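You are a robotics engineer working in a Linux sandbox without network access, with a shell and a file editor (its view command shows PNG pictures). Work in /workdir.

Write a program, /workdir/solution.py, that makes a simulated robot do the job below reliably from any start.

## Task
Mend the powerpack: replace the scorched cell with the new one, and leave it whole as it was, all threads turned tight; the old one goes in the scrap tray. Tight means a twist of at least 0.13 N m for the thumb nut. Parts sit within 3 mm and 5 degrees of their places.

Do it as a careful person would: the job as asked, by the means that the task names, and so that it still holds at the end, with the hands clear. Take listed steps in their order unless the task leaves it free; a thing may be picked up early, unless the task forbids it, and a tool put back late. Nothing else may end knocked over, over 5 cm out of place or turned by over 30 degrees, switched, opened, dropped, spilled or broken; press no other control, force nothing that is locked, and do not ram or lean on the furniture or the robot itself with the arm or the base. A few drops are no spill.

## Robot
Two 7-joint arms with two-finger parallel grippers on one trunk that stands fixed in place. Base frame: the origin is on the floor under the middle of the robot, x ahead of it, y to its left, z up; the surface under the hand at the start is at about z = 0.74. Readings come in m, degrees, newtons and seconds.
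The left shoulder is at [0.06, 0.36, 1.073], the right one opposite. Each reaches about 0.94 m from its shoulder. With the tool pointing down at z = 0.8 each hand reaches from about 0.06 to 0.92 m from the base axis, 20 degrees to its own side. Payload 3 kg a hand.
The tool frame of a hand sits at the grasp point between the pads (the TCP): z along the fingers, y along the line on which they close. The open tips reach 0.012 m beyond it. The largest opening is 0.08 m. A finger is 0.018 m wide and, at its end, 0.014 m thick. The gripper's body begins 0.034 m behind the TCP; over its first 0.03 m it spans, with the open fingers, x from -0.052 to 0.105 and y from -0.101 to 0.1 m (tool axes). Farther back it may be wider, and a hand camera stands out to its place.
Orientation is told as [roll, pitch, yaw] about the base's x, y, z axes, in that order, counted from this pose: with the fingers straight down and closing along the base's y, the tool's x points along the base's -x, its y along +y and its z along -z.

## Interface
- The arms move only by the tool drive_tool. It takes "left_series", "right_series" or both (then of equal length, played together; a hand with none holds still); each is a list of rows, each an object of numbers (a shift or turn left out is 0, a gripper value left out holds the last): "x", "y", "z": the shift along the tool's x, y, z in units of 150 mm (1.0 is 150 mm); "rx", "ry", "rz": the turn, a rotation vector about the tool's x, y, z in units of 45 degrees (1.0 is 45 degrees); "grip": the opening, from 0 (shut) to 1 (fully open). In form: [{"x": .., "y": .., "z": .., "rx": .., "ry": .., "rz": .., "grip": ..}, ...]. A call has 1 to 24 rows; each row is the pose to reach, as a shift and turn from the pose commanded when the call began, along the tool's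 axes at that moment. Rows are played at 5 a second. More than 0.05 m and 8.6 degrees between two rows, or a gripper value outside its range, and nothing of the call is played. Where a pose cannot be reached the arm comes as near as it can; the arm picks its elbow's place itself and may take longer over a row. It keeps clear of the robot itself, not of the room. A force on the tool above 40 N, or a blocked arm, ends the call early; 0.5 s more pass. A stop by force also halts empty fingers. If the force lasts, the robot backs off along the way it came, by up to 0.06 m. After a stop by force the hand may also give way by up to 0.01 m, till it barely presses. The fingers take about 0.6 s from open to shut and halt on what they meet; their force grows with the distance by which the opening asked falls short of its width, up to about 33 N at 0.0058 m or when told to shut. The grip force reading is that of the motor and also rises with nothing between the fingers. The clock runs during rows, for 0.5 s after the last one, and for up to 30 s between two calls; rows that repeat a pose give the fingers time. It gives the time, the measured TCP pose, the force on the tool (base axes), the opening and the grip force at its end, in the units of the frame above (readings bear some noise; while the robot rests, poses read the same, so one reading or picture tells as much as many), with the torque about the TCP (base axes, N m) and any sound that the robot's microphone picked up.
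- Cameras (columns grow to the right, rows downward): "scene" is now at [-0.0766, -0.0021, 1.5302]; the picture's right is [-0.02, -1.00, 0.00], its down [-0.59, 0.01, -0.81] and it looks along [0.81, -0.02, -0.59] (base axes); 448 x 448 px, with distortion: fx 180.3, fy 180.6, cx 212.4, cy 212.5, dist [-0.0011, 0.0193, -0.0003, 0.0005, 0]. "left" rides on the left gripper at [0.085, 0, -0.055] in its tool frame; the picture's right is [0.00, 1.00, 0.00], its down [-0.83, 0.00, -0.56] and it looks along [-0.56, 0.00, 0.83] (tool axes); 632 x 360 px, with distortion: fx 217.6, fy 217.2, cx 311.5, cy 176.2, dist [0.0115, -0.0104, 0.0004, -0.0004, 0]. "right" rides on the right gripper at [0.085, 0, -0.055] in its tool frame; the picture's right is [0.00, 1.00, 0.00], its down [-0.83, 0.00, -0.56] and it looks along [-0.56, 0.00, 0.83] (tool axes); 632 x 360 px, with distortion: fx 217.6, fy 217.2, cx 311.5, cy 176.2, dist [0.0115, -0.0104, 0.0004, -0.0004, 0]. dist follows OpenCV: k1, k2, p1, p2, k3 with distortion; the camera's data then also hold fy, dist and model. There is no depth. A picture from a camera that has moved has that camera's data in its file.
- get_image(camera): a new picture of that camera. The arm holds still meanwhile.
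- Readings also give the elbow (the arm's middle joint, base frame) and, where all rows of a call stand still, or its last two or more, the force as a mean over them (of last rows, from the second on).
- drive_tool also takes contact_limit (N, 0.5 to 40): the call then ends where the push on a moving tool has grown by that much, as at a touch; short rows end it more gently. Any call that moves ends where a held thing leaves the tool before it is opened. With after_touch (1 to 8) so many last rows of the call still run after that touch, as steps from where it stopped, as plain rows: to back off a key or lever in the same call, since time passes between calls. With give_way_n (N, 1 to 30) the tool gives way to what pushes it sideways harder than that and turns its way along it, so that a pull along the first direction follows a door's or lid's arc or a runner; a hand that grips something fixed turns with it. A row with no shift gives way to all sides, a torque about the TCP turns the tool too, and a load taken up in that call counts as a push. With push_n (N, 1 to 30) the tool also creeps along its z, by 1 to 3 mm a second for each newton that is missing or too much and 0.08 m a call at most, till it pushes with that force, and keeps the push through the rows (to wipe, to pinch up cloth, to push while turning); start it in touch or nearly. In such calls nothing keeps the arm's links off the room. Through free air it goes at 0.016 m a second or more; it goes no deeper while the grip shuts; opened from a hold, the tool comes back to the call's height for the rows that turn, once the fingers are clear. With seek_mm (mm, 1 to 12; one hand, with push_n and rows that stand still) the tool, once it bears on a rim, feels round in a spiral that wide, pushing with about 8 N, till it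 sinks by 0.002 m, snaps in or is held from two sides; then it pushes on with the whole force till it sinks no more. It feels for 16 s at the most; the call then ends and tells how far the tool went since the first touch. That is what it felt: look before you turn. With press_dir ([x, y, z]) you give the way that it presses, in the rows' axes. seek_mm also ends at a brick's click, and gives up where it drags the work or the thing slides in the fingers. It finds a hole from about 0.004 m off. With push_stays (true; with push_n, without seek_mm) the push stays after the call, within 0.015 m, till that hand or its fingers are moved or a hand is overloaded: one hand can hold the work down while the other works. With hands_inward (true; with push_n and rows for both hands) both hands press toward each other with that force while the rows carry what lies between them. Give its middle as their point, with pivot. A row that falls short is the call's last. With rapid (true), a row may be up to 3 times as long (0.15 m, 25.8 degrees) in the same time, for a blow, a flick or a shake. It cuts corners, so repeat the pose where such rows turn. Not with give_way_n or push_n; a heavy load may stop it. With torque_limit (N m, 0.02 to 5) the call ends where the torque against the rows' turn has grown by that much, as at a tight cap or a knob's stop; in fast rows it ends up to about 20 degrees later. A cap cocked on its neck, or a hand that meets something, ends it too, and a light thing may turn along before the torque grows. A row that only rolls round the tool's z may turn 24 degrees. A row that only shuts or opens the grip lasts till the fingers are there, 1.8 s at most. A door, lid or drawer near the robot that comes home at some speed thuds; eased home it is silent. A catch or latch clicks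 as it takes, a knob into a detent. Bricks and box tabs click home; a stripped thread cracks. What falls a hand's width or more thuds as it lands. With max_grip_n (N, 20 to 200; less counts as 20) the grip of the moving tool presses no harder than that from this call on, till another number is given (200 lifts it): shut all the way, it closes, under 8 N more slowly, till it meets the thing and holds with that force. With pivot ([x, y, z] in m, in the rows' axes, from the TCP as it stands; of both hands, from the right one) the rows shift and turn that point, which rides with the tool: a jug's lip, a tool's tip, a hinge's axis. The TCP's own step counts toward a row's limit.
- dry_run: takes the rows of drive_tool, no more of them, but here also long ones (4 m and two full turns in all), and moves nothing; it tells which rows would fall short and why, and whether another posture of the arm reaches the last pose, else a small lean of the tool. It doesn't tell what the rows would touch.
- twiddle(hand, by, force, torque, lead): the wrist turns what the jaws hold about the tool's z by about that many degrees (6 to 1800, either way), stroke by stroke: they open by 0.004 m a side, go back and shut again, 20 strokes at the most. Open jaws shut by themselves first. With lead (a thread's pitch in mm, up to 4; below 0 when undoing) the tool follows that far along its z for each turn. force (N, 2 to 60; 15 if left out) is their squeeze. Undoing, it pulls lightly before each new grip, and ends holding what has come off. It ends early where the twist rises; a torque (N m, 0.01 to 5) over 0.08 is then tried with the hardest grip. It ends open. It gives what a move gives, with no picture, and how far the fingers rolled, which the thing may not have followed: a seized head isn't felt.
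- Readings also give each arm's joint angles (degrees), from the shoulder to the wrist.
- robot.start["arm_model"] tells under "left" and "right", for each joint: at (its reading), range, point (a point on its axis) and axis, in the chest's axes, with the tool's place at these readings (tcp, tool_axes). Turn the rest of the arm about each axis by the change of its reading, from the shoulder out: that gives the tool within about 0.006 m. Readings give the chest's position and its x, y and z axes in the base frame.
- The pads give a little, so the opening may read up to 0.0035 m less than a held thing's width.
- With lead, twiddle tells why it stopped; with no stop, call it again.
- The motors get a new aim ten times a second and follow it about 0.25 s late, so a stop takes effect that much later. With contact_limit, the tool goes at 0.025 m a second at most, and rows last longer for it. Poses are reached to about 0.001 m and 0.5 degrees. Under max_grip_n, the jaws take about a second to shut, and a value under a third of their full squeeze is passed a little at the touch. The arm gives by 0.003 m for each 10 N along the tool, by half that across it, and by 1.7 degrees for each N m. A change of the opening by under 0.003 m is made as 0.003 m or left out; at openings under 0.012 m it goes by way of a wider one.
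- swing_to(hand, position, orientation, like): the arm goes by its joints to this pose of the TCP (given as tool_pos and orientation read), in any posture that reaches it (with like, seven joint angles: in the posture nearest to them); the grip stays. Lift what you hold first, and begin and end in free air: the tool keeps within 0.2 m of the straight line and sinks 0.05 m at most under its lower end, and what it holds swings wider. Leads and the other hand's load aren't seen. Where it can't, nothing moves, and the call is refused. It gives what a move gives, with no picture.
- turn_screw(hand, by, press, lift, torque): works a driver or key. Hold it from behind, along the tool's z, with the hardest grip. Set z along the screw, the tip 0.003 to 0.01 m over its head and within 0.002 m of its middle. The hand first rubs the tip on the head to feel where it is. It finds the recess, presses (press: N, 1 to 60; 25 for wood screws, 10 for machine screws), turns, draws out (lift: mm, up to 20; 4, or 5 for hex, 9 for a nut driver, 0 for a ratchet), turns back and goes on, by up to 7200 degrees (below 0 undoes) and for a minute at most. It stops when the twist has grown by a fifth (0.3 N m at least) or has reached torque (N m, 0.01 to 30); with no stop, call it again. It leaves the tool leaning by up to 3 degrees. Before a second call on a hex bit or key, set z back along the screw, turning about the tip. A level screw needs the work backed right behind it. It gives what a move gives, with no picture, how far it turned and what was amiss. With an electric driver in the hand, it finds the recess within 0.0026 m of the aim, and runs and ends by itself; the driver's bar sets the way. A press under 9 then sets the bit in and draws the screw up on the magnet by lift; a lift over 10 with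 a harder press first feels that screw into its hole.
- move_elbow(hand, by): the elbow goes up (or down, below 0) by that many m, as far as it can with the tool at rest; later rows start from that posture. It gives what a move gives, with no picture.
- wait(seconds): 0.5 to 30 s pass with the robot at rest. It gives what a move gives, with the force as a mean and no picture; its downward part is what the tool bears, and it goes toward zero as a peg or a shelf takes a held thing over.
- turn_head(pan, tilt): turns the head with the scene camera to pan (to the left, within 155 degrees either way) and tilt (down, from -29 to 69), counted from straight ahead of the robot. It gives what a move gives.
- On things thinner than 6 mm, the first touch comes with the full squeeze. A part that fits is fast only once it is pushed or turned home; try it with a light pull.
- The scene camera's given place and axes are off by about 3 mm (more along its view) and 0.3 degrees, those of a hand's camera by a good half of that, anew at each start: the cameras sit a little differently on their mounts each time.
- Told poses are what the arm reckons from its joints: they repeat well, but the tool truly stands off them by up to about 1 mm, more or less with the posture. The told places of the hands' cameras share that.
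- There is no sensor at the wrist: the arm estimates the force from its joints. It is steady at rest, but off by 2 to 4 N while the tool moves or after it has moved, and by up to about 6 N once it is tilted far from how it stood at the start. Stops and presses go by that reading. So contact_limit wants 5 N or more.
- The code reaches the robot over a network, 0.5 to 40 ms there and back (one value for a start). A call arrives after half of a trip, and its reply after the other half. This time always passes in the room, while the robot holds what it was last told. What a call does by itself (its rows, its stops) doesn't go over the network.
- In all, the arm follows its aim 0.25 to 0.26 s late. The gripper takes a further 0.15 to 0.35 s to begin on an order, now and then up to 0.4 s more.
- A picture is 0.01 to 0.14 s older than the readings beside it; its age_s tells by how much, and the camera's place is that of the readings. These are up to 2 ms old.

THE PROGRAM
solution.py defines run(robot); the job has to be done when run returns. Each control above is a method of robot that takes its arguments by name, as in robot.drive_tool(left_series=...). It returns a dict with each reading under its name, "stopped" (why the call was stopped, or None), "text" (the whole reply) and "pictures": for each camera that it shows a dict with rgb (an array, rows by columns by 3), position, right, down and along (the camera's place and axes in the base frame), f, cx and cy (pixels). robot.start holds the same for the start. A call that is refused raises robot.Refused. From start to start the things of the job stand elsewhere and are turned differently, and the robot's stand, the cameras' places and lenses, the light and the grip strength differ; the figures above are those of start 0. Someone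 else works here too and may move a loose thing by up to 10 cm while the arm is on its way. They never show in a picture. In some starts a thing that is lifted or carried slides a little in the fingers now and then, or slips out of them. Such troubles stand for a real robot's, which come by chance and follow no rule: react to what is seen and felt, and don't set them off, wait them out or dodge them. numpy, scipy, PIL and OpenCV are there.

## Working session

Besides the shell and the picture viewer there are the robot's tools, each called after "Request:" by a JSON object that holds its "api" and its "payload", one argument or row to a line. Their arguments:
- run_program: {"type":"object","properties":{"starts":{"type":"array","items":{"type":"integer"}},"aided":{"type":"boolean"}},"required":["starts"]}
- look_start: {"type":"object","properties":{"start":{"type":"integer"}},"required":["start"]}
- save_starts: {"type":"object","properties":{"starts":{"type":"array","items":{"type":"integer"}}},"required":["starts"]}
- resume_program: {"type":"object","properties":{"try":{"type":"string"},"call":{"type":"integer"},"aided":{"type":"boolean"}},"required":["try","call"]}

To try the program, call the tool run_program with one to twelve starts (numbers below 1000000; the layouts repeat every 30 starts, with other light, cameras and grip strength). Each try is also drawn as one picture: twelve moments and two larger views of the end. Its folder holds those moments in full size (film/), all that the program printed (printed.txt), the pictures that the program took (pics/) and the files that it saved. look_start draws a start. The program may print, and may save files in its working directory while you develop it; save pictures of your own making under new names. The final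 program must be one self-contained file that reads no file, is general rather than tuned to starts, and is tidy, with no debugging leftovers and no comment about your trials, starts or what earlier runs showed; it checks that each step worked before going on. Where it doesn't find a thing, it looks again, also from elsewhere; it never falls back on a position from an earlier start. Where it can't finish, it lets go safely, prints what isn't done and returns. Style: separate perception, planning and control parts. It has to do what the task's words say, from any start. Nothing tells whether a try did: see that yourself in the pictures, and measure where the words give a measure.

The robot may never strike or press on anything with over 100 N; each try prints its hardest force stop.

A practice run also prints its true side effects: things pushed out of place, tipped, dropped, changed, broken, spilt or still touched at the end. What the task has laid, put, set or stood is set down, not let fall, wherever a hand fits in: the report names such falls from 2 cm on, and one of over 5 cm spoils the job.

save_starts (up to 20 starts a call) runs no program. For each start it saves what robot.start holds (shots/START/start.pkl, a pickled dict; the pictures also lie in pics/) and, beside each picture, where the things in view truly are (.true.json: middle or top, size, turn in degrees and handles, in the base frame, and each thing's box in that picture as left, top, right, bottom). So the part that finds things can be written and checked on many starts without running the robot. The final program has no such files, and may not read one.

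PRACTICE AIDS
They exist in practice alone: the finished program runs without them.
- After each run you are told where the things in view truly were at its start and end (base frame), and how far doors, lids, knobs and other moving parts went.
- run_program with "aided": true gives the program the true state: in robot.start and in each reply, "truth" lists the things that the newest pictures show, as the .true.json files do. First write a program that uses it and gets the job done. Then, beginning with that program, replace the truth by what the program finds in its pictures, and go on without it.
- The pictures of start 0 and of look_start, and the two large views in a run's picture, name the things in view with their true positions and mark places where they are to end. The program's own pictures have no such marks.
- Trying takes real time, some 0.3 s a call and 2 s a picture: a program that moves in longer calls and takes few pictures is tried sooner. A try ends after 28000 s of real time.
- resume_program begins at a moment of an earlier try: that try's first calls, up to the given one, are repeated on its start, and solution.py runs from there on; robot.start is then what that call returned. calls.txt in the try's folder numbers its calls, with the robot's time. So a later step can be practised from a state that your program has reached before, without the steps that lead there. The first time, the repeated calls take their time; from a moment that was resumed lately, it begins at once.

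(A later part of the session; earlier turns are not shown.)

```bash
cd /workdir && cat src/00*.py src/10_geometry.py
```

```text
"""Replace the scorched cell of the powerpack and close the pack again.

Parts of this file:
  geometry    poses, and the sizes, shapes and colours of the things
  perception  finds the things in the pictures of the hand cameras
  planning    chooses free places and ways to hold the hand
  control     moves the arms and works the fingers
  the job     the steps in their order, each with its check
"""

import copy
from functools import partial

import cv2
import numpy as np
from scipy import ndimage
from scipy.spatial.transform import Rotation

# ======================================================================== geometry
# Lengths are in m and angles in degrees. A pose is [x, y, z, roll, pitch, yaw]. A thing's own frame
# has its origin in the middle of its underside and x along its length. A hand's frame has its origin
# at the TCP, z from the fingertips toward the wrist, and the camera on the side of -x.

TABLE = 0.74
ENDS = (-1, 1)
STUD_X, STUD_TOP = 0.063, 0.099
SOCKET_X = (-0.0338, -0.0113, 0.0113, 0.0338)
SOCKET_FLOOR, HOLDER_TOP = 0.008, 0.030
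CELL_RADIUS, CELL_NECK, CELL_TOP = 0.009, 0.057, 0.0645
FRAME_SEAT, FRAME_HEIGHT = 0.066, 0.009
LID_SEAT, LID_HEIGHT = 0.075, 0.015
NUT_SEAT, NUT_HEIGHT, NUT_RADIUS = 0.090, 0.013, 0.01025
TRAY_FLOOR = 0.004
THREAD_PITCH, THREAD_LENGTH = 0.0008, 0.005


def turned(roll, pitch, yaw):
    """The rotation by these angles about the x, y and z axes, in that order."""
    angles = np.radians([roll, pitch, yaw])
    (cr, cp, cy), (sr, sp, sy) = np.cos(angles), np.sin(angles)
    return np.array([[cy * cp, cy * sp * sr - sy * cr, cy * sp * cr + sy * sr],
                     [sy * cp, sy * sp * sr + cy * cr, sy * sp * cr - cy * sr],
                     [-sp, cp * sr, cp * cr]])


def nearest_turn(angle, wanted, period):
    """The angle, changed by whole periods so that it lies nearest to the wanted one."""
    return angle + period * np.round((wanted - angle) / period)


def at(x=0.0, y=0.0, z=0.0, roll=0.0, pitch=0.0, yaw=0.0):
    return np.array([x, y, z, roll, pitch, yaw], float)


def to_base(pose, points):
    """Points given in the frame of the pose, in the frame in which the pose is given."""
    return np.asarray(points, float) @ turned(*pose[3:]).T + pose[:3]


def to_own(pose, points):
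    return (np.asarray(points, float) - pose[:3]) @ turned(*pose[3:])


def pose_of(position, axes):
    roll, pitch, yaw = np.degrees([np.arctan2(axes[2, 1], axes[2, 2]), np.arcsin(np.clip(-axes[2, 0], -1, 1)),
                                   np.arctan2(axes[1, 0], axes[0, 0])])
    return at(*position, roll, pitch, nearest_turn(yaw, 90, 360))


def compose(frame, pose):
    """A pose given in the frame, in the frame in which that is given."""
    return pose_of(to_base(frame, pose[:3]), turned(*frame[3:]) @ turned(*pose[3:]))


def relative(frame, pose):
    return pose_of(to_own(frame, pose[:3]), turned(*frame[3:]).T @ turned(*pose[3:]))


def apart(one, other):
    """The level distance of two poses or places."""
    return np.linalg.norm(np.asarray(one)[..., :2] - np.asarray(other)[..., :2], axis=-1)


def unit(vectors):
    return vectors / np.maximum(np.linalg.norm(vectors, axis=-1, keepdims=True), 1e-12)


def lattice(xs, ys, zs):
    return np.stack(np.meshgrid(xs, ys, zs, indexing="ij"), axis=-1).reshape(-1, 3)


def ring(radius, z, x=0.0, count=12):
    angle = np.linspace(0, 2 * np.pi, count, endpoint=False)
    return np.stack([x + radius * np.cos(angle), radius * np.sin(angle), np.full(count, z)], axis=1)


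def border(length, width, z, count=28):
    """Points all round a level rectangle."""
    steps = np.linspace(0, 2 * (length + width), count, endpoint=False)
    corners = np.cumsum([0, length, width, length, width])
    x, y = np.interp(steps, corners, [-1, 1, 1, -1, -1]), np.interp(steps, corners, [-1, -1, 1, 1, -1])
    return np.stack([x * length / 2, y * width / 2, np.full(count, z)], axis=1)


class Solid:
    """A part of a thing. Its `trait` is what it has more of than its surroundings in a picture
    (None: it only hides others); `rim` uses the edge of its top instead of its silhouette."""

    SPACING = 0.002

    def __init__(self, x, low, high, trait, rim):
        self.x, self.low, self.high, self.trait, self.rim = x, low, high, trait, rim

    @staticmethod
    def _span(start, ray, low, high):
        ray = np.where(np.abs(ray) < 1e-9, 1e-9, ray)
        a, b = (low - start) / ray, (high - start) / ray
        return np.minimum(a, b), np.maximum(a, b)

    def hides(self, eye, points, margin):
        """Which points lie behind this solid, grown by the margin."""
        ray = points - eye
        enter, leave = self._span(eye[2], ray[:, 2], self.low - margin, self.high + margin)
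        side_enter, side_leave = self._side_span(eye[:2] - (self.x, 0.0), ray[:, :2], margin)
        enter, leave = np.maximum(enter, side_enter), np.minimum(leave, side_leave)
        return (enter < leave) & (leave > 0) & (enter < 1 - 2 * abs(margin) / np.linalg.norm(ray, axis=1))


class Box(Solid):
    def __init__(self, length, width, low, high, trait, rim=False, rounding=0.0):
        super().__init__(0.0, low, high, trait, rim)
        self.half = np.array([length, width, high - low]) / 2
        self.rounding = rounding
        self.hull = lattice([-length / 2, length / 2], [-width / 2, width / 2], [low, high])

    def _side_span(self, start, ray, margin):
        enter, leave = self._span(start, ray, -self.half[:2] - margin, self.half[:2] + margin)
        return enter.max(axis=1), leave.min(axis=1)

    def outline(self, eye):
        """Points of the outline as seen from the eye, its direction there and the way outward."""
        middle, core, axes = np.array([0.0, 0.0, (self.low + self.high) / 2]), self.half - self.rounding, np.eye(3)
        strokes = []
        for along, a, b in ((0, 1, 2), (1, 0, 2), (2, 0, 1)):
            steps = np.arange(-core[along] + self.SPACING, core[along] - self.SPACING / 2, self.SPACING)
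            for sign_a, sign_b in ((1, 1), (1, -1), (-1, 1), (-1, -1)):
                face_a, face_b = sign_a * axes[a], sign_b * axes[b]
                corner = middle + core * (face_a + face_b)
                if self.rim:
                    wanted, outward = b == 2 and sign_b > 0, face_a
                else:
                    wanted, outward = (face_a @ (eye - corner)) * (face_b @ (eye - corner)) < 0, face_a + face_b
                if wanted and len(steps):
                    points = corner + steps[:, None] * axes[along]
                    normal = unit(np.cross(axes[along], eye - points))
                    normal *= np.sign(normal @ outward)[:, None]
                    strokes.append((points + self.rounding * normal, np.tile(axes[along], (len(steps), 1)), normal))
        return [np.concatenate(column) for column in zip(*strokes)]


class Drum(Solid):
    def __init__(self, x, radius, low, high, trait, rim=False):
        super().__init__(x, low, high, trait, rim)
        self.radius = radius
        self.hull = np.concatenate([ring(radius, low, x), ring(radius, high, x)])

    def _side_span(self, start, ray, margin):
        a, b = np.maximum((ray ** 2).sum(axis=1), 1e-12), ray @ start
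        root = np.sqrt(np.maximum(b * b - a * (start @ start - (self.radius + margin) ** 2), 0.0))
        return (-b - root) / a, (-b + root) / a

    def outline(self, eye):
        """Points of the outline as seen from the eye, its direction there and the way outward."""
        axis, up = np.array([self.x, 0.0, 0.0]), np.array([0.0, 0.0, 1.0])
        angle = np.linspace(0, 2 * np.pi, max(12, int(8 * self.radius / self.SPACING)), endpoint=False)
        spoke = np.stack([np.cos(angle), np.sin(angle), 0 * angle], axis=1)
        facing = spoke @ (eye - axis) > self.radius
        strokes = []
        for height, end_seen in ((self.high, eye[2] > self.high), (self.low, eye[2] < self.low)):
            wanted = np.full(len(angle), height == self.high) if self.rim else facing != end_seen
            strokes.append((axis + self.radius * spoke[wanted] + height * up, np.cross(up, spoke[wanted]), spoke[wanted]))
        distance = np.linalg.norm((eye - axis)[:2])
        if not self.rim and distance > self.radius:
            heights = np.arange(self.low + self.SPACING, self.high - self.SPACING / 2, self.SPACING)
            for sign in (-1, 1):
                side = np.arctan2(eye[1], eye[0] - self.x) + sign * np.arccos(self.radius / distance)
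                normal = np.tile([np.cos(side), np.sin(side), 0.0], (len(heights), 1))
                strokes.append((axis + self.radius * normal + heights[:, None] * up, np.tile(up, (len(heights), 1)), normal))
        return [np.concatenate(column) for column in zip(*strokes)]


def nut_shape(x=0.0, low=0.0, trait="grey"):
    top = low + NUT_HEIGHT
    return [Drum(x, NUT_RADIUS, low, top, trait, rim=True), Drum(x, 0.0024, top, top, "dark", rim=True)]


def cell_shape(x=0.0, low=0.0, scorched=False, trait="grey"):
    return [Drum(x, CELL_RADIUS, low, low + CELL_NECK, "dark" if scorched else "green"),
            Drum(x, CELL_RADIUS, low + CELL_NECK, low + CELL_TOP, "dark" if scorched else trait, rim=scorched)]


def frame_shape(low=0.0):
    return [Box(0.146, 0.034, low, low + FRAME_HEIGHT, "red")]


def lid_shape(low=0.0):
    return [Box(0.1563, 0.044, low - 0.001, low + LID_HEIGHT, "dark", rounding=0.0019)]


def end_marks(colour, least, length, width, z):
    """Marks just inside both ends of a level rectangle."""
    return [(colour, least, lattice(end * (length / 2 - np.array([0.004, 0.008])), np.linspace(-0.4, 0.4, 5) * width, [z]))
            for end in ENDS]


class Thing:
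    """A thing of the job. Its pose is where it was last seen on the table; None while it is in a hand
    or on the pack. It is `lost` as long as it has to be looked for.

    period    the turn after which it has the same outline; 0 if it is round
    rests     (height of its origin, pitch) for each way in which it may lie on the table
    shape     its solids
    marks     (colour, least share, points): what a picture has to show where it is
    width     its size between the fingers
    hold_at   the height of the TCP over its underside when it is held
    headroom  the height to be kept free over it"""

    period, headroom, hold_at = 0, 0.0, 0.0135
    rests = ((TABLE, 0.0),)

    def __init__(self, name):
        self.name, self.pose, self.lost = name, None, False

    @property
    def hull(self):
        return np.concatenate([solid.hull for solid in self.shape])


class Nut(Thing):
    width = 2 * NUT_RADIUS
    shape = nut_shape()
    marks = (("pale", 0.6, ring(0.0068, NUT_HEIGHT)), ("no pale", 0.5, ring(0.018, 0.009)))


class Cell(Thing):
    width, hold_at = 2 * CELL_RADIUS, 0.063
    rests = ((TABLE, 0.0), (TABLE + CELL_RADIUS, -90.0))

    def __init__(self, name, scorched=False):
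        super().__init__(name)
        self.shape = cell_shape(scorched=scorched)
        self.marks = (("brown" if scorched else "green", 0.35, lattice([0.0], [0.0], np.linspace(0.004, 0.034, 7))),
                      ("no ground", 0.4, ring(0.006, CELL_TOP)), ("ground", 0.3, ring(0.018, 0.02)))


class Frame(Thing):
    period, width = 180, 0.034
    shape = frame_shape()
    marks = (("orange", 0.7, border(0.10, 0.026, FRAME_HEIGHT, 10)), *end_marks("orange", 0.5, 0.146, 0.034, FRAME_HEIGHT),
             ("no orange", 0.7, border(0.17, 0.06, FRAME_HEIGHT, 14)))


class Lid(Thing):
    """Its lettering is on the side of its +x. The frame may cling to it and then lies under it."""

    period, width = 180, 0.044
    rests = ((TABLE, 0.0), (TABLE + FRAME_HEIGHT, 0.0))
    shape = lid_shape()
    marks = (("dark", 0.7, border(0.10, 0.034, LID_HEIGHT, 10)), *end_marks("dark", 0.6, 0.156, 0.044, LID_HEIGHT),
             ("wood", 0.4, border(0.18, 0.07, LID_HEIGHT, 14)))
    LETTERING = lattice(np.linspace(0.004, 0.036, 17), np.linspace(-0.011, 0.011, 12), [LID_HEIGHT])


class Tray(Thing):
    period, headroom = 180, 0.07
    shape = [Box(0.100, 0.075, 0.0, 0.025, "red", rounding=0.002)]
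    marks = (("red", 0.5, border(0.05, 0.04, 0.015, 8)), ("red", 0.6, border(0.09, 0.065, 0.025)),
             ("no red", 0.5, border(0.116, 0.091, 0.025)))


class Pack(Thing):
    """The powerpack with what is on it: `cells` tells for each filled socket whether its cell is
    scorched, `nuts` for each end with a nut how high that stands above its seat."""

    period = 180

    def __init__(self, name):
        super().__init__(name)
        self.frame = self.lid = True
        self.cells, self.nuts = dict.fromkeys(range(len(SOCKET_X)), False), dict.fromkeys(ENDS, 0.0)

    @property
    def shape(self):
        solids = [Box(0.154, 0.0546, 0.0, SOCKET_FLOOR, "pale", rim=True), Box(0.104, 0.030, SOCKET_FLOOR, HOLDER_TOP, "dark")]
        for end in ENDS:
            solids += [Drum(end * STUD_X, 0.0045, SOCKET_FLOOR, 0.045, None), Drum(end * STUD_X, 0.0025, 0.045, STUD_TOP, None)]
        for socket, scorched in self.cells.items():
            solids += cell_shape(SOCKET_X[socket], SOCKET_FLOOR, scorched, None if self.frame else "pale")
        for end, rise in self.nuts.items():
            solids += nut_shape(end * STUD_X, NUT_SEAT + rise, "pale")
        if self.lid:
            return solids + [Box(0.146, 0.034, FRAME_SEAT, LID_SEAT, None)] + lid_shape(LID_SEAT)
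        return solids + (frame_shape(FRAME_SEAT) if self.frame else [])

    @property
    def marks(self):
        plate = end_marks("no ground", 0.6, 0.154, 0.054, SOCKET_FLOOR)
        if self.lid:
            nuts = [("pale", 0.4, ring(0.0068, NUT_SEAT + NUT_HEIGHT + rise, end * STUD_X, 8)) for end, rise in self.nuts.items()]
            return [("dark", 0.7, border(0.08, 0.034, NUT_SEAT, 10)), *nuts, *end_marks("dark", 0.25, 0.156, 0.05, NUT_SEAT),
                    ("wood", 0.15, border(0.18, 0.07, NUT_SEAT, 14)), *plate]
        if self.frame:
            return [("orange", 0.6, border(0.10, 0.026, LID_SEAT, 10)), *end_marks("orange", 0.4, 0.146, 0.034, LID_SEAT), *plate]
        tops = [ring(0.006, SOCKET_FLOOR + CELL_TOP, SOCKET_X[socket], 6) for socket, scorched in self.cells.items() if not scorched]
        return [("no wood", 0.75, border(0.10, 0.04, SOCKET_FLOOR, 10)), ("pale", 0.4, np.concatenate(tops)), *plate]
```

```bash
cd /workdir && cat src/20_percept.py
```

```text
# ====================================================================== perception


def ramp(values, low, high):
    return np.clip((values - low) / (high - low), 0.0, 1.0)


class View:
    """One picture of a hand camera, taken with the hand at `frame`. `mount` is the shift and the turn,
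    in its own axes, by which the camera is off its told place on the hand."""

    EYE = np.array([-0.085, 0.0, 0.055])
    AXES = np.array([[0.0, 1.0, 0.0], [0.82687, 0.0, 0.56239], [0.56239, 0.0, -0.82687]])

    def __init__(self, picture, frame, mount, gap):
        self.frame, self.mount = frame.copy(), mount.copy()
        self.focal = np.array([picture["f"], picture.get("fy", picture["f"])])
        self.centre = np.array([picture["cx"], picture["cy"]]) - 0.5
        self.lens = picture.get("dist", [0.0] * 5)
        rgb = np.asarray(picture["rgb"], np.float32)
        self.clear = self._beside_fingers(rgb.shape[:2], gap)
        self._read_colours(rgb)

    def _beside_fingers(self, size, gap):
        clear = np.ones(size, np.uint8)
        inner = gap / 2 * self.focal[0] / 0.118 - 5
        for side in (-1, 1):
            corners = np.array([(inner, 52), (inner + 58, 52), (inner + 175, 190), (inner + 20, 190), (inner, 125)])
            cv2.fillPoly(clear, [np.int32(self.centre + corners * (side, 1))], 0)
        clear[:2], clear[-14:], clear[:, :2], clear[:, -2:] = 0, 0, 0, 0
        return clear.astype(np.float32)

    def _read_colours(self, rgb):
        """Traits (for edges) and shares from 0 to 1 (for areas), with the wood as the colour standard."""
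        smooth = cv2.GaussianBlur(rgb, (0, 0), 0.7)
        r, g, b = np.log(smooth + 8).transpose(2, 0, 1)
        wood = (r - g > 0.05) & (r - g < 0.4) & (g - b > 0.2) & (g - b < 0.8) & (g > np.log(70)) & (self.clear > 0)
        if wood.mean() > 0.03:
            smooth *= np.array([190.0, 156.0, 103.0], np.float32) / np.median(smooth[wood], axis=0)
        red, green, blue = smooth.transpose(2, 0, 1)
        r, g, b = np.log(smooth + 8).transpose(2, 0, 1)
        self.traits = {"dark": -red, "pale": 1.5 * blue - 0.6 * red, "green": 1.6 * (green - 0.8 * red - 0.2 * blue),
                       "red": 1.5 * (red - 1.25 * green), "grey": -150 * np.ptp([r, g, b], axis=0)}
        brightest = smooth.max(axis=2)
        self.shares = {
            "dark": ramp(brightest, 115, 85) * ramp(r - g, 0.45, 0.3) * ramp(g - r, 0.3, 0.15),
            "pale": ramp(blue, 65, 95) * ramp(r - b, 0.38, 0.22) * ramp(np.abs(r - g), 0.25, 0.15),
            "green": ramp(np.minimum(g - r, g - b), 0.05, 0.22),
            "red": ramp(r - g, 0.5, 0.75) * ramp(g - b, 0.45, 0.3),
            "orange": ramp(r - g, 0.5, 0.7) * ramp(g - b, 0.3, 0.45),
            "brown": ramp(brightest, 115, 90) * ramp(r - g, 0.15, 0.28) * ramp(g - b, 0.1, 0.25),
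            "wood": ramp(r - g, 0.04, 0.1) * ramp(r - g, 0.42, 0.34) * ramp(g - b, 0.16, 0.24) * ramp(g - b, 0.85, 0.75)
            * ramp(green, 50, 65),
        }
        self.shares["ground"] = np.maximum(self.shares["wood"], self.shares["red"])
        self.shares["table"] = self.shares["wood"] * ramp(green, 90, 100)

    def in_hand(self):
        """The same view, in the frame of the hand."""
        twin = copy.copy(self)
        twin.frame = at()
        return twin

    def without(self, points):
        """The same view, less what lies within the outline of these points."""
        twin = copy.copy(self)
        twin.clear = self.clear * ~self.silhouette(points, 4)
        return twin

    def placed(self, change=0.0):
        """The camera's place and its axes (as rows), with a change of its mount."""
        mount = self.mount + change
        return to_base(self.frame, self.EYE + mount[:3] @ self.AXES), turned(*mount[3:]) @ self.AXES @ turned(*self.frame[3:]).T

    def project(self, points, change=0.0):
        eye, axes = self.placed(change)
        local = (points - eye) @ axes.T
        depth = np.maximum(local[..., 2], 1e-4)
        x, y = np.clip(local[..., 0] / depth, -1.7, 1.7), np.clip(local[..., 1] / depth, -1.1, 1.1)
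        k1, k2, p1, p2, k3 = self.lens
        r2 = x * x + y * y
        radial = 1 + r2 * (k1 + r2 * (k2 + r2 * k3))
        bent = np.stack([x * radial + 2 * p1 * x * y + p2 * (r2 + 2 * x * x),
                         y * radial + p1 * (r2 + 2 * y * y) + 2 * p2 * x * y], axis=-1)
        return bent * self.focal + self.centre

    @staticmethod
    def sample(image, pixels):
        if pixels.size == 0:
            return np.zeros(pixels.shape[:-1], np.float32)
        grid = pixels.astype(np.float32).reshape(pixels.shape[0], -1, 2)
        return cv2.remap(image, grid, None, cv2.INTER_LINEAR, borderValue=0).reshape(pixels.shape[:-1])

    def share(self, colour, points):
        """How much of a colour (or "no" colour) shows at each set of points; nan where most are out of view."""
        u, v = np.moveaxis(np.rint(self.project(points)).astype(int), -1, 0)
        pixels = np.clip(v, 0, self.clear.shape[0] - 1), np.clip(u, 0, self.clear.shape[1] - 1)
        seen = self.clear[pixels]
        share = (self.shares[colour.split()[-1]][pixels] * seen).sum(axis=-1) / np.maximum(seen.sum(axis=-1), 1)
        return np.where(seen.mean(axis=-1) > 0.45, 1 - share if colour.startswith("no ") else share, np.nan)

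    def silhouette(self, points, grown=0):
        """The pixels within the outline of these points, grown by so many."""
        mask = np.zeros(self.clear.shape, np.uint8)
        cv2.fillConvexPoly(mask, cv2.convexHull(np.int32(np.rint(self.project(points) * 8))), 1, shift=3)
        return cv2.dilate(mask, cv2.getStructuringElement(cv2.MORPH_ELLIPSE, (2 * grown + 1,) * 2)) > 0

    def halo(self, points):
        """How much bare ground shows just outside the outline of these points."""
        around = self.silhouette(points, 5) & ~self.silhouette(points, 2) & (self.clear > 0)
        return float(self.shares["ground"][around].mean()) if around.any() else 0.0


class Edges:
    """The outline of a shape in one view, and where the picture shows it within `reach` pixels."""

    FAINT, STRONG = 3.0, 12.0

    def __init__(self, view, shape, pose, change, reach):
        self.view = view
        eye = view.placed(change)[0]
        own_eye = to_own(pose, eye)
        found = []
        for solid in (solid for solid in shape if solid.trait):
            points, along, outward = solid.outline(own_eye)
            seen = np.ones(len(points), bool)
            for other in (other for other in shape if other is not solid and other.high > other.low):
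                seen &= ~other.hides(own_eye, points, 0.0008 if solid.high <= other.low + 1e-6 or other.trait is None else -0.0003)
            pixels, ahead, beside = (view.project(to_base(pose, points + 1e-4 * way), change) for way in (0, along, outward))
            normal = unit((ahead - pixels)[:, ::-1] * (1, -1))
            normal *= np.sign((normal * (beside - pixels)).sum(axis=1))[:, None]
            seen &= view.sample(view.clear, pixels) > 0.99
            length = np.linalg.norm(ahead - pixels, axis=1) * Solid.SPACING / 1e-4
            offset, strength = self._search(view.traits[solid.trait], pixels[seen], normal[seen], reach)
            found.append((points[seen], pixels[seen], normal[seen], offset, strength, np.clip(length[seen] / 2, 0.1, 1.0)))
        self.points, self.pixels, self.normal, self.offset, self.strength, self.size = map(np.concatenate, zip(*found))

    def _search(self, trait, pixels, normal, reach):
        steps = np.arange(-reach - 1.5, reach + 1.6, 0.5)
        line = pixels[:, None] + steps[:, None] * normal[:, None]
        aside = normal[:, None, ::-1] * (1, -1)
        inside = self.view.sample(self.view.clear, line) > 0.99
        profile = sum(self.view.sample(trait, line + shift * aside) for shift in (-1, 0, 1)) / 3
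        fall = (profile[:, :-4] - profile[:, 4:]) / 2 * (inside[:, :-4] & inside[:, 4:])
        steps = steps[2:-2]
        peak = (fall[:, 1:-1] >= fall[:, :-2]) & (fall[:, 1:-1] > fall[:, 2:])
        merit = np.sqrt(np.maximum(fall[:, 1:-1], 0)) * peak * (1 - 0.5 * (steps[1:-1] / reach) ** 2)
        best, rows = merit.argmax(axis=1) + 1, np.arange(len(pixels))
        before, top, after = (fall[rows, best + shift] for shift in (-1, 0, 1))
        offset = steps[best] + 0.25 * (before - after) / np.minimum(before - 2 * top + after, -1e-6)
        return np.clip(offset, -reach, reach), ramp(top, self.FAINT, self.STRONG) * (merit[rows, best - 1] > 0)

    def misfit(self, pose, change):
        moved = self.view.project(to_base(pose, self.points), change) - self.pixels
        return (moved * self.normal).sum(axis=1) - self.offset


class Fit:
    """The pose at which a shape's outline lies on the edges of the views.

    `free` tells how far each part of the pose may be from the guess, `mount_free` the same for the
    camera's mount. `support` is the share of the outline that the pictures bear out."""

    FLAT = (0.02, 0.02, 0, 0, 0, 20)
    ROUND = (0.02, 0.02, 0, 0, 0, 0)
    NUDGE = np.array([1e-4] * 3 + [0.02] * 3 + [1e-4] * 3 + [0.02] * 3)

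    def __init__(self, views, shape, guess, free=FLAT, mount_free=(0,) * 6, reaches=(9, 6, 4, 3, 2)):
        start = np.concatenate([guess, np.zeros(6)])
        spread = np.concatenate([free, mount_free]).astype(float)
        state, used = start.copy(), np.flatnonzero(spread)
        for reach in (*reaches, None):
            edges = [Edges(view, shape, state[:6], state[6:], reach or 2) for view in views]
            strength, size = (np.concatenate([getattr(e, name) for e in edges]) for name in ("strength", "size"))

            def misfit(values):
                return np.concatenate([e.misfit(values[:6], values[6:]) for e in edges])

            error = misfit(state)
            if reach is None or not len(error) or not len(used):
                continue
            slopes = np.stack([(misfit(state + self.NUDGE * np.eye(12)[k]) - error) / self.NUDGE[k] for k in used], axis=1)
            slopes, off, step = slopes * spread[used], (state - start)[used] / spread[used], np.zeros(len(used))
            for width in reach * np.array([2.0, 1.2, 0.8, 0.6, 0.6]):
                weight = strength * size * np.clip(1 - ((error + slopes @ step) / width) ** 2, 0, 1) ** 2
                weighted = slopes.T * weight
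                step = -np.linalg.solve(weighted @ slopes + np.eye(len(used)), weighted @ error + off)
            state[used] += step * spread[used]
        self.pose, self.mount_change, self.edges = state[:6], state[6:], edges
        self.seen = float(size.sum())
        self.support = float((size * np.sqrt(strength) * (np.abs(error) < 1.2)).sum() / max(self.seen, 8.0))


def marked_poses(view, thing, places, count=4):
    """The best few poses over these places of the table at which the view shows the thing's marks."""
    marks, best = thing.marks, []
    colour, least, points = marks[0]
    anchor = np.array([0.0, 0.0, points[:, 2].mean()])
    for height, pitch in thing.rests:
        level = height + (turned(0.0, pitch, 0.0) @ anchor)[2]
        anchors = np.column_stack([places, np.full(len(places), level)])
        anchors = anchors[view.share(colour, anchors[:, None] + points[::3] * 0.3 - anchor * 0.3) >= least / 2]
        period, found, kept = 360 if pitch else thing.period, [], []
        for yaw in np.arange(0, period, 7.5) if period else [0.0]:
            axes = turned(0.0, pitch, yaw)
            origins, score = anchors - axes @ anchor, np.zeros(len(anchors))
            for mark_colour, mark_least, mark_points in marks:
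                share = view.share(mark_colour, origins[:, None] + mark_points @ axes.T)
                origins, score = origins[share >= mark_least], (score + share)[share >= mark_least]
            found += [(score[k], at(*origins[k], 0.0, pitch, yaw)) for k in np.argsort(-score)[:60]]
        for _, pose in sorted(found, key=lambda entry: -entry[0]):
            if len(kept) < count and all(apart(pose, other) > 0.009 for other in kept):
                kept.append(pose)
        best += kept
    return best


def recognise(view, thing, guess, reaches=(9, 6, 4, 3, 2)):
    """How surely the view shows the thing near the guessed pose (0: not at all), and its pose there."""
    fit = Fit([view], thing.shape, guess, Fit.FLAT if thing.period or guess[4] else Fit.ROUND, reaches=reaches)
    short = any(view.share(colour, to_base(fit.pose, points)) < least for colour, least, points in thing.marks)
    halo = view.halo(to_base(fit.pose, thing.hull))
    return (0.0 if short or fit.seen < 8 or halo < 0.3 else fit.support * np.sqrt(halo)), fit.pose


def detect(view, thing, places):
    """The surest sight of the thing over these places, as `recognise` gives it."""
    sights = [recognise(view, thing, guess, (6, 4, 3, 2)) for guess in marked_poses(view, thing, places)]
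    return max(sights, key=lambda sight: sight[0] * (0.85 if sight[1][4] else 1.0), default=(0.0, None))


def pack_states(pack):
    """The pack as it would be with the lid on top, with the frame on top, and open."""
    for lid, frame in ((True, pack.frame), (False, True), (False, False)):
        state = copy.copy(pack)
        state.lid, state.frame, state.nuts = lid, frame, {}
        yield state


def read_pack(view, pack, pose):
    """The pack as the view shows it at the pose, with what is on it."""
    seen = copy.copy(pack)
    if seen.lid:
        rises = {end: read_nut(view, pose, end) for end in ENDS}
        seen.nuts = {end: rise for end, rise in rises.items() if rise is not None}
    elif not seen.frame:
        seen.cells = read_sockets(view, pose)
    seen.pose = Fit([view], seen.shape, pose, reaches=(3, 2)).pose
    return seen


def read_nut(view, pack_pose, end):
    """How high the nut at this end stands above its seat; None if there is none."""
    seat = compose(pack_pose, at(end * STUD_X, 0.0, NUT_SEAT))
    fit = Fit([view], nut_shape(trait="pale"), seat + at(z=0.003), (0.0004, 0.0004, 0.01, 0, 0, 0), reaches=(6, 4, 3, 2))
    there = fit.support > 0.4 and view.share("pale", to_base(fit.pose, ring(0.0068, NUT_HEIGHT))) > 0.5
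    return fit.pose[2] - seat[2] if there else None


def read_sockets(view, pack_pose):
    """For each socket that holds a cell, whether that is scorched."""
    cells = {}
    for socket, x in enumerate(SOCKET_X):
        core = to_base(pack_pose, lattice([x - 0.003, x, x + 0.003], [0.0], np.linspace(0.026, 0.04, 6)))
        top = to_base(pack_pose, ring(0.006, SOCKET_FLOOR + CELL_TOP, x))
        if view.share("green", core) > 0.3 and view.share("pale", top) > 0.4:
            cells[socket] = False
        elif view.share("brown", core) > 0.35:
            cells[socket] = True
    return cells


def frame_shows(view, pack_pose):
    """Whether a low view from the side shows the frame under the lid."""
    side = np.sign(to_own(pack_pose, view.placed()[0])[1]) * Frame.width / 2
    bands = [lattice(np.linspace(-0.06, 0.06, 25), [side], [FRAME_SEAT + z]) for z in (0.0, 0.0015, 0.003, 0.0045)]
    return np.nanmax(view.share("orange", to_base(pack_pose, np.array(bands)))) > 0.3


def lettered_way(view, lid_pose):
    """The lid's pose, turned so that the lettering is on the side of its +x."""
    ways = [lid_pose, compose(lid_pose, at(yaw=180))]
    return max(ways, key=lambda pose: view.sample(view.traits["pale"], view.project(to_base(pose, Lid.LETTERING))).mean())


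def read_hold(view, thing, hold):
    """The fit of a held thing in the frame of the hand, from where it was held before."""
    free = (0.004, 0.0004, 0.003, 0.5, 5, 2) if thing.period else (0.0015, 0.0004, 0.003, 0.5, 3, 0)
    return Fit([view.in_hand()], thing.shape, hold, free, reaches=(14, 9, 6, 4, 3, 2))
```

```bash
cd /workdir && cat src/30_plan.py src/40_control.py
```

```text
# ======================================================================== planning

SHOULDERS = {"right": (0.06, -0.36), "left": (0.06, 0.36)}
RESTS = {"right": at(0.35, -0.50, 1.10), "left": at(0.35, 0.58, 1.10)}
VIEWPOINTS = ([at(x, y, 1.06) for x, y in ((0.40, -0.10), (0.40, 0.20), (0.56, 0.20), (0.56, -0.10))]
              + [at(x, y, 1.06, yaw=180) for x, y in ((0.58, -0.10), (0.58, 0.15), (0.42, 0.20), (0.42, -0.10))]
              + [at(0.55, 0.20, 1.06, yaw=90), at(0.68, 0.0, 1.06, yaw=90), at(0.50, -0.30, 1.06)])
REACH, YAW_RANGE = 0.76, (-50.0, 230.0)
CLEAR_HEIGHT = TABLE + 0.125
FINGER_ROOM = 0.017


def reaches(side, place):
    return apart(place, SHOULDERS[side]) <= REACH


def yaws_near(wanted):
    """Yaws that the wrist can take, the nearest to the wanted one first."""
    return sorted(np.arange(-45.0, 226.0, 15.0), key=lambda yaw: abs(yaw - wanted))


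def hand_points(opening):
    """Points on the lower side of the hand, in its own frame; those of its body with a margin."""
    parts = [lattice([-0.009, 0.009], [side * (opening / 2 + out) for side in ENDS for out in (0.0, thickness)], [z])
             for z, thickness in ((-0.012, 0.014), (0.008, 0.02), (0.028, 0.028))]
    parts.append(lattice([-0.03, -0.01, 0.01, 0.03], np.linspace(-0.101, 0.101, 21), [0.028]))
    parts.append(lattice(np.linspace(-0.105, 0.052, 17), [-0.02, 0.0, 0.02], [0.03, 0.07]))
    return np.concatenate(parts + [ring(0.05, 0.11), ring(0.065, 0.2)])


def hand_over(thing, pose, yaw):
    """The hand's pose at which it holds the upright thing."""
    return at(pose[0], pose[1], pose[2] + thing.hold_at, yaw=yaw)


class Table:
    """A map of the table: where it was seen bare, and how high it is built up elsewhere."""

    STEP = 0.004
    XS, YS = np.arange(0.16, 0.96, STEP), np.arange(-0.6, 0.7, STEP)
    POINTS = lattice(XS, YS, [TABLE])

    def __init__(self, things):
        self.things = things
        self.bare = np.zeros((len(self.XS), len(self.YS)), bool)

    def note(self, view):
        self.bare |= (view.share("table", self.POINTS[:, None]) > 0.7).reshape(self.bare.shape)

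    def _cells(self, points):
        cells = np.rint((points[:, :2] - self.POINTS[0, :2]) / self.STEP).astype(np.int32)
        return np.clip(cells, 0, np.array(self.bare.shape) - 1).astype(np.int32)

    def _known(self, without=()):
        heights = np.zeros(self.bare.shape, np.float32)
        for thing in (thing for thing in self.things if thing.pose is not None and thing not in without):
            for solid in thing.shape:
                hull, layer = to_base(thing.pose, solid.hull), np.zeros_like(heights)
                top = max(hull[:, 2].max() - TABLE, thing.headroom)
                cv2.fillConvexPoly(layer, cv2.convexHull(self._cells(hull)[:, ::-1].copy()), float(top))
                heights = np.maximum(heights, layer)
        return ndimage.maximum_filter(heights, 3)

    def heights(self, without=()):
        """How high things stand. What is neither bare nor known counts as the higher the broader it is."""
        strange = ~self.bare & ~ndimage.binary_dilation(self._known() > 0, iterations=2)
        strange[:np.argmax(self.bare.sum(axis=1) > 50)] = False
        guessed = np.minimum(0.015 + 1.4 * self.STEP * ndimage.distance_transform_edt(strange), 0.28) * strange
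        return np.maximum(self._known(without), guessed)

    def overlap(self, heights, hand_pose, opening):
        """How deep the hand would reach into what stands on the table."""
        points = to_base(hand_pose, hand_points(opening))
        return max(0.0, float((heights[tuple(self._cells(points).T)] + TABLE - points[:, 2]).max()))

    def freest(self, hand_poses, opening, without=()):
        """The first of these poses among those that leave the hand the most room."""
        heights = self.heights(without)
        return min(hand_poses, key=lambda pose: round(self.overlap(heights, pose, opening), 3))

    def places(self, view, thing, near=None, radius=0.2):
        """The places at which to look for the thing: not where the view shows another one."""
        points = self.POINTS if near is None else self.POINTS[apart(self.POINTS, near) < radius]
        for other in self.things:
            if other is not thing and other.pose is not None and not other.headroom and not isinstance(thing, Pack):
                view = view.without(to_base(other.pose, other.hull))
        return points[~np.isnan(view.share("wood", points[:, None] + (0, 0, 0.015))), :2]

    def parking(self, thing, near, yaws, sides):
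        """The hand's pose for setting the thing down on a free place that these arms reach."""
        heights = self.heights((thing,))
        room = self.STEP * ndimage.distance_transform_edt(self.bare & (heights == 0))
        points = self.POINTS[(room.ravel() > 0.04) & (self.POINTS[:, 0] > 0.33)][::3]
        points = points[np.all([reaches(side, points) for side in sides], axis=0)]
        for point in points[np.argsort(apart(points, near))]:
            for yaw in yaws:
                pose, hand_pose = at(*point, yaw=yaw), hand_over(thing, point, yaw)
                if (room[tuple(self._cells(to_base(pose, thing.hull)).T)].min() > 0.022
                        and self.overlap(heights, hand_pose, thing.width + 2 * FINGER_ROOM) == 0):
                    return pose
        return None


# ========================================================================= control


class Mishap(Exception):
    """A step went wrong in a way that another try may mend."""


class Hand:
    """One arm. `pose` is where it reads to be and `aim` where it is reckoned to be commanded.
    `held` is the thing in its fingers and `hold` that thing's pose in the frame of the hand."""

    TO_TOOL = np.array([-1.0, 1.0, -1.0])
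    FULL_OPENING, ROWS, SHIFT_UNIT, TURN_UNIT = 0.08, 22, 0.15, 45.0
    TOUCH = 6.0

    def __init__(self, robot, side):
        self.robot, self.side = robot, side
        self.mount, self.held, self.hold = np.zeros(6), None, None
        self._read(robot.start)
        self.aim = self.pose.copy()

    def _read(self, reply):
        self.pose = at(*reply[self.side + "_tool_pos"], *reply[self.side + "_orientation"])
        self.pose[5] = nearest_turn(self.pose[5], 90, 360)
        self.gap = reply[self.side + "_finger_gap"]

    def _drive(self, rows, end, opening=None, **options):
        """Plays rows that lead to the pose `end`; gives the reason if they were stopped."""
        if opening is not None:
            rows = [dict(row, grip=float(min(opening / self.FULL_OPENING, 1.0))) for row in rows]
        reply = self.robot.drive_tool(**{self.side + "_series": rows}, **options)
        self._read(reply)
        self.aim = self.pose.copy() if reply["stopped"] else end.copy()
        return reply["stopped"]

    def _row(self, pose):
        shift = to_own(self.aim, pose[:3]) * self.TO_TOOL / self.SHIFT_UNIT
        turn = Rotation.from_matrix(turned(*self.aim[3:]).T @ turned(*pose[3:])).as_rotvec(degrees=True)
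        return dict(zip(("x", "y", "z", "rx", "ry", "rz"), map(float, (*shift, *(turn * self.TO_TOOL / self.TURN_UNIT)))))

    def _line(self, end, step, opening=None, **options):
        way = end - self.aim
        count = int(np.ceil(max(np.linalg.norm(way[:3]) / step, np.linalg.norm(way[3:]) / 7.5, 1e-6)))
        poses = [self.aim + way * k / count for k in range(1, count + 1)] + [end]
        for first in range(0, len(poses), self.ROWS):
            part = poses[first:first + self.ROWS]
            stopped = self._drive([self._row(pose) for pose in part], part[-1], opening, **options)
            if stopped:
                return stopped
        return None

    def move(self, pose, opening=None, step=None):
        """Goes straight through free air."""
        stopped = self._line(pose, step or (0.025 if self.held else 0.04), opening)
        if stopped or np.linalg.norm(self.pose[:3] - pose[:3]) > 0.006:
            self.aim = self.pose.copy()
            raise Mishap(f"the {self.side} hand did not get to its place ({stopped or 'out of reach'})")
        self.aim += 0.3 * (self.pose - self.aim)

    def lowest(self, pose):
        """How far the hand and what it holds reach below the TCP."""
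        points = hand_points(self.gap)
        if self.held:
            points = np.concatenate([points, to_base(self.hold, self.held.hull)])
        return pose[2] - to_base(pose, points)[:, 2].min()

    def rise(self, height=0.0):
        height = max(height, CLEAR_HEIGHT + self.lowest(self.aim))
        if self.aim[2] < height - 0.002:
            self.move(at(*self.aim[:2], height, *self.aim[3:]))

    def travel(self, pose, opening=None):
        """Goes up, across and down; a short way it goes straight."""
        if apart(pose, self.aim) > 0.012 or np.abs(pose[3:] - self.aim[3:]).max() > 8:
            height = max(pose[2], CLEAR_HEIGHT + self.lowest(pose))
            self.rise(height)
            self.move(at(*pose[:2], max(height, self.aim[2]), *pose[3:]), opening)
        if np.linalg.norm(pose[:3] - self.aim[:3]) > 0.001 or opening is not None:
            self.move(pose, opening)

    def settle(self, pose):
        """Goes to the pose and makes up for what the arm falls short by."""
        self.travel(pose)
        for _ in range(2):
            if np.linalg.norm(self.pose[:3] - pose[:3]) < 0.0004:
                break
            self.aim[:3] = self.pose[:3]
            self.move(pose)

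    def lower(self, height, step=0.002):
        """Goes straight down to the height or till it touches; gives how far above it stayed."""
        for _ in range(2):
            stopped = self._line(at(*self.aim[:2], height, *self.aim[3:]), step, contact_limit=self.TOUCH)
            if not stopped or self.pose[2] < height + 0.003:
                break
            if self.held and not self.holds():
                raise Mishap(f"the {self.held.name} has left the fingers")
        return self.pose[2] - height

    def set_opening(self, opening):
        self._drive([{}], self.aim, opening)

    def holds(self):
        return abs(self.gap - self.held.width) < 0.0045

    def take(self, thing, pose):
        """Shuts the fingers on the thing, which is at this pose."""
        self.set_opening(0.0)
        self.held, self.hold = thing, relative(self.pose, pose)
        if not self.holds():
            self.release()
            raise Mishap(f"the fingers did not get the {thing.name}")
        if not thing.period:
            self.hold[[1, 3, 5]] = 0.0

    def release(self):
        self.set_opening(self.held.width + FINGER_ROOM)
        self.held = self.hold = None

    def placing(self, pose):
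        """The hand's pose that puts the held thing at this pose."""
        return compose(pose, relative(self.hold, at()))

    def roll(self, angle, opening=None):
        """Turns about the hand's own axis."""
        count = int(np.ceil(abs(angle) / 23.0))
        rows = [{"rz": float(-angle * min(k, count) / count / self.TURN_UNIT)} for k in range(count + 2)]
        stopped = self._drive([{}] + rows[1:], self.aim + at(yaw=angle), opening)
        if stopped:
            raise Mishap(f"the wrist was stopped ({stopped})")

    def tighten(self, angle, torque):
        """Turns the nut between the fingers by the angle at most; tells whether the torque was reached."""
        reply = self.robot.twiddle(hand=self.side, by=angle, force=30, torque=torque, lead=THREAD_PITCH * 1000)
        self._read(reply)
        self.aim = self.pose.copy()
        return "torque" in (reply["stopped"] or "")

    def look(self):
        picture = self.robot.get_image(camera=self.side)["pictures"][self.side]
        return View(picture, self.pose, self.mount, self.gap)
```

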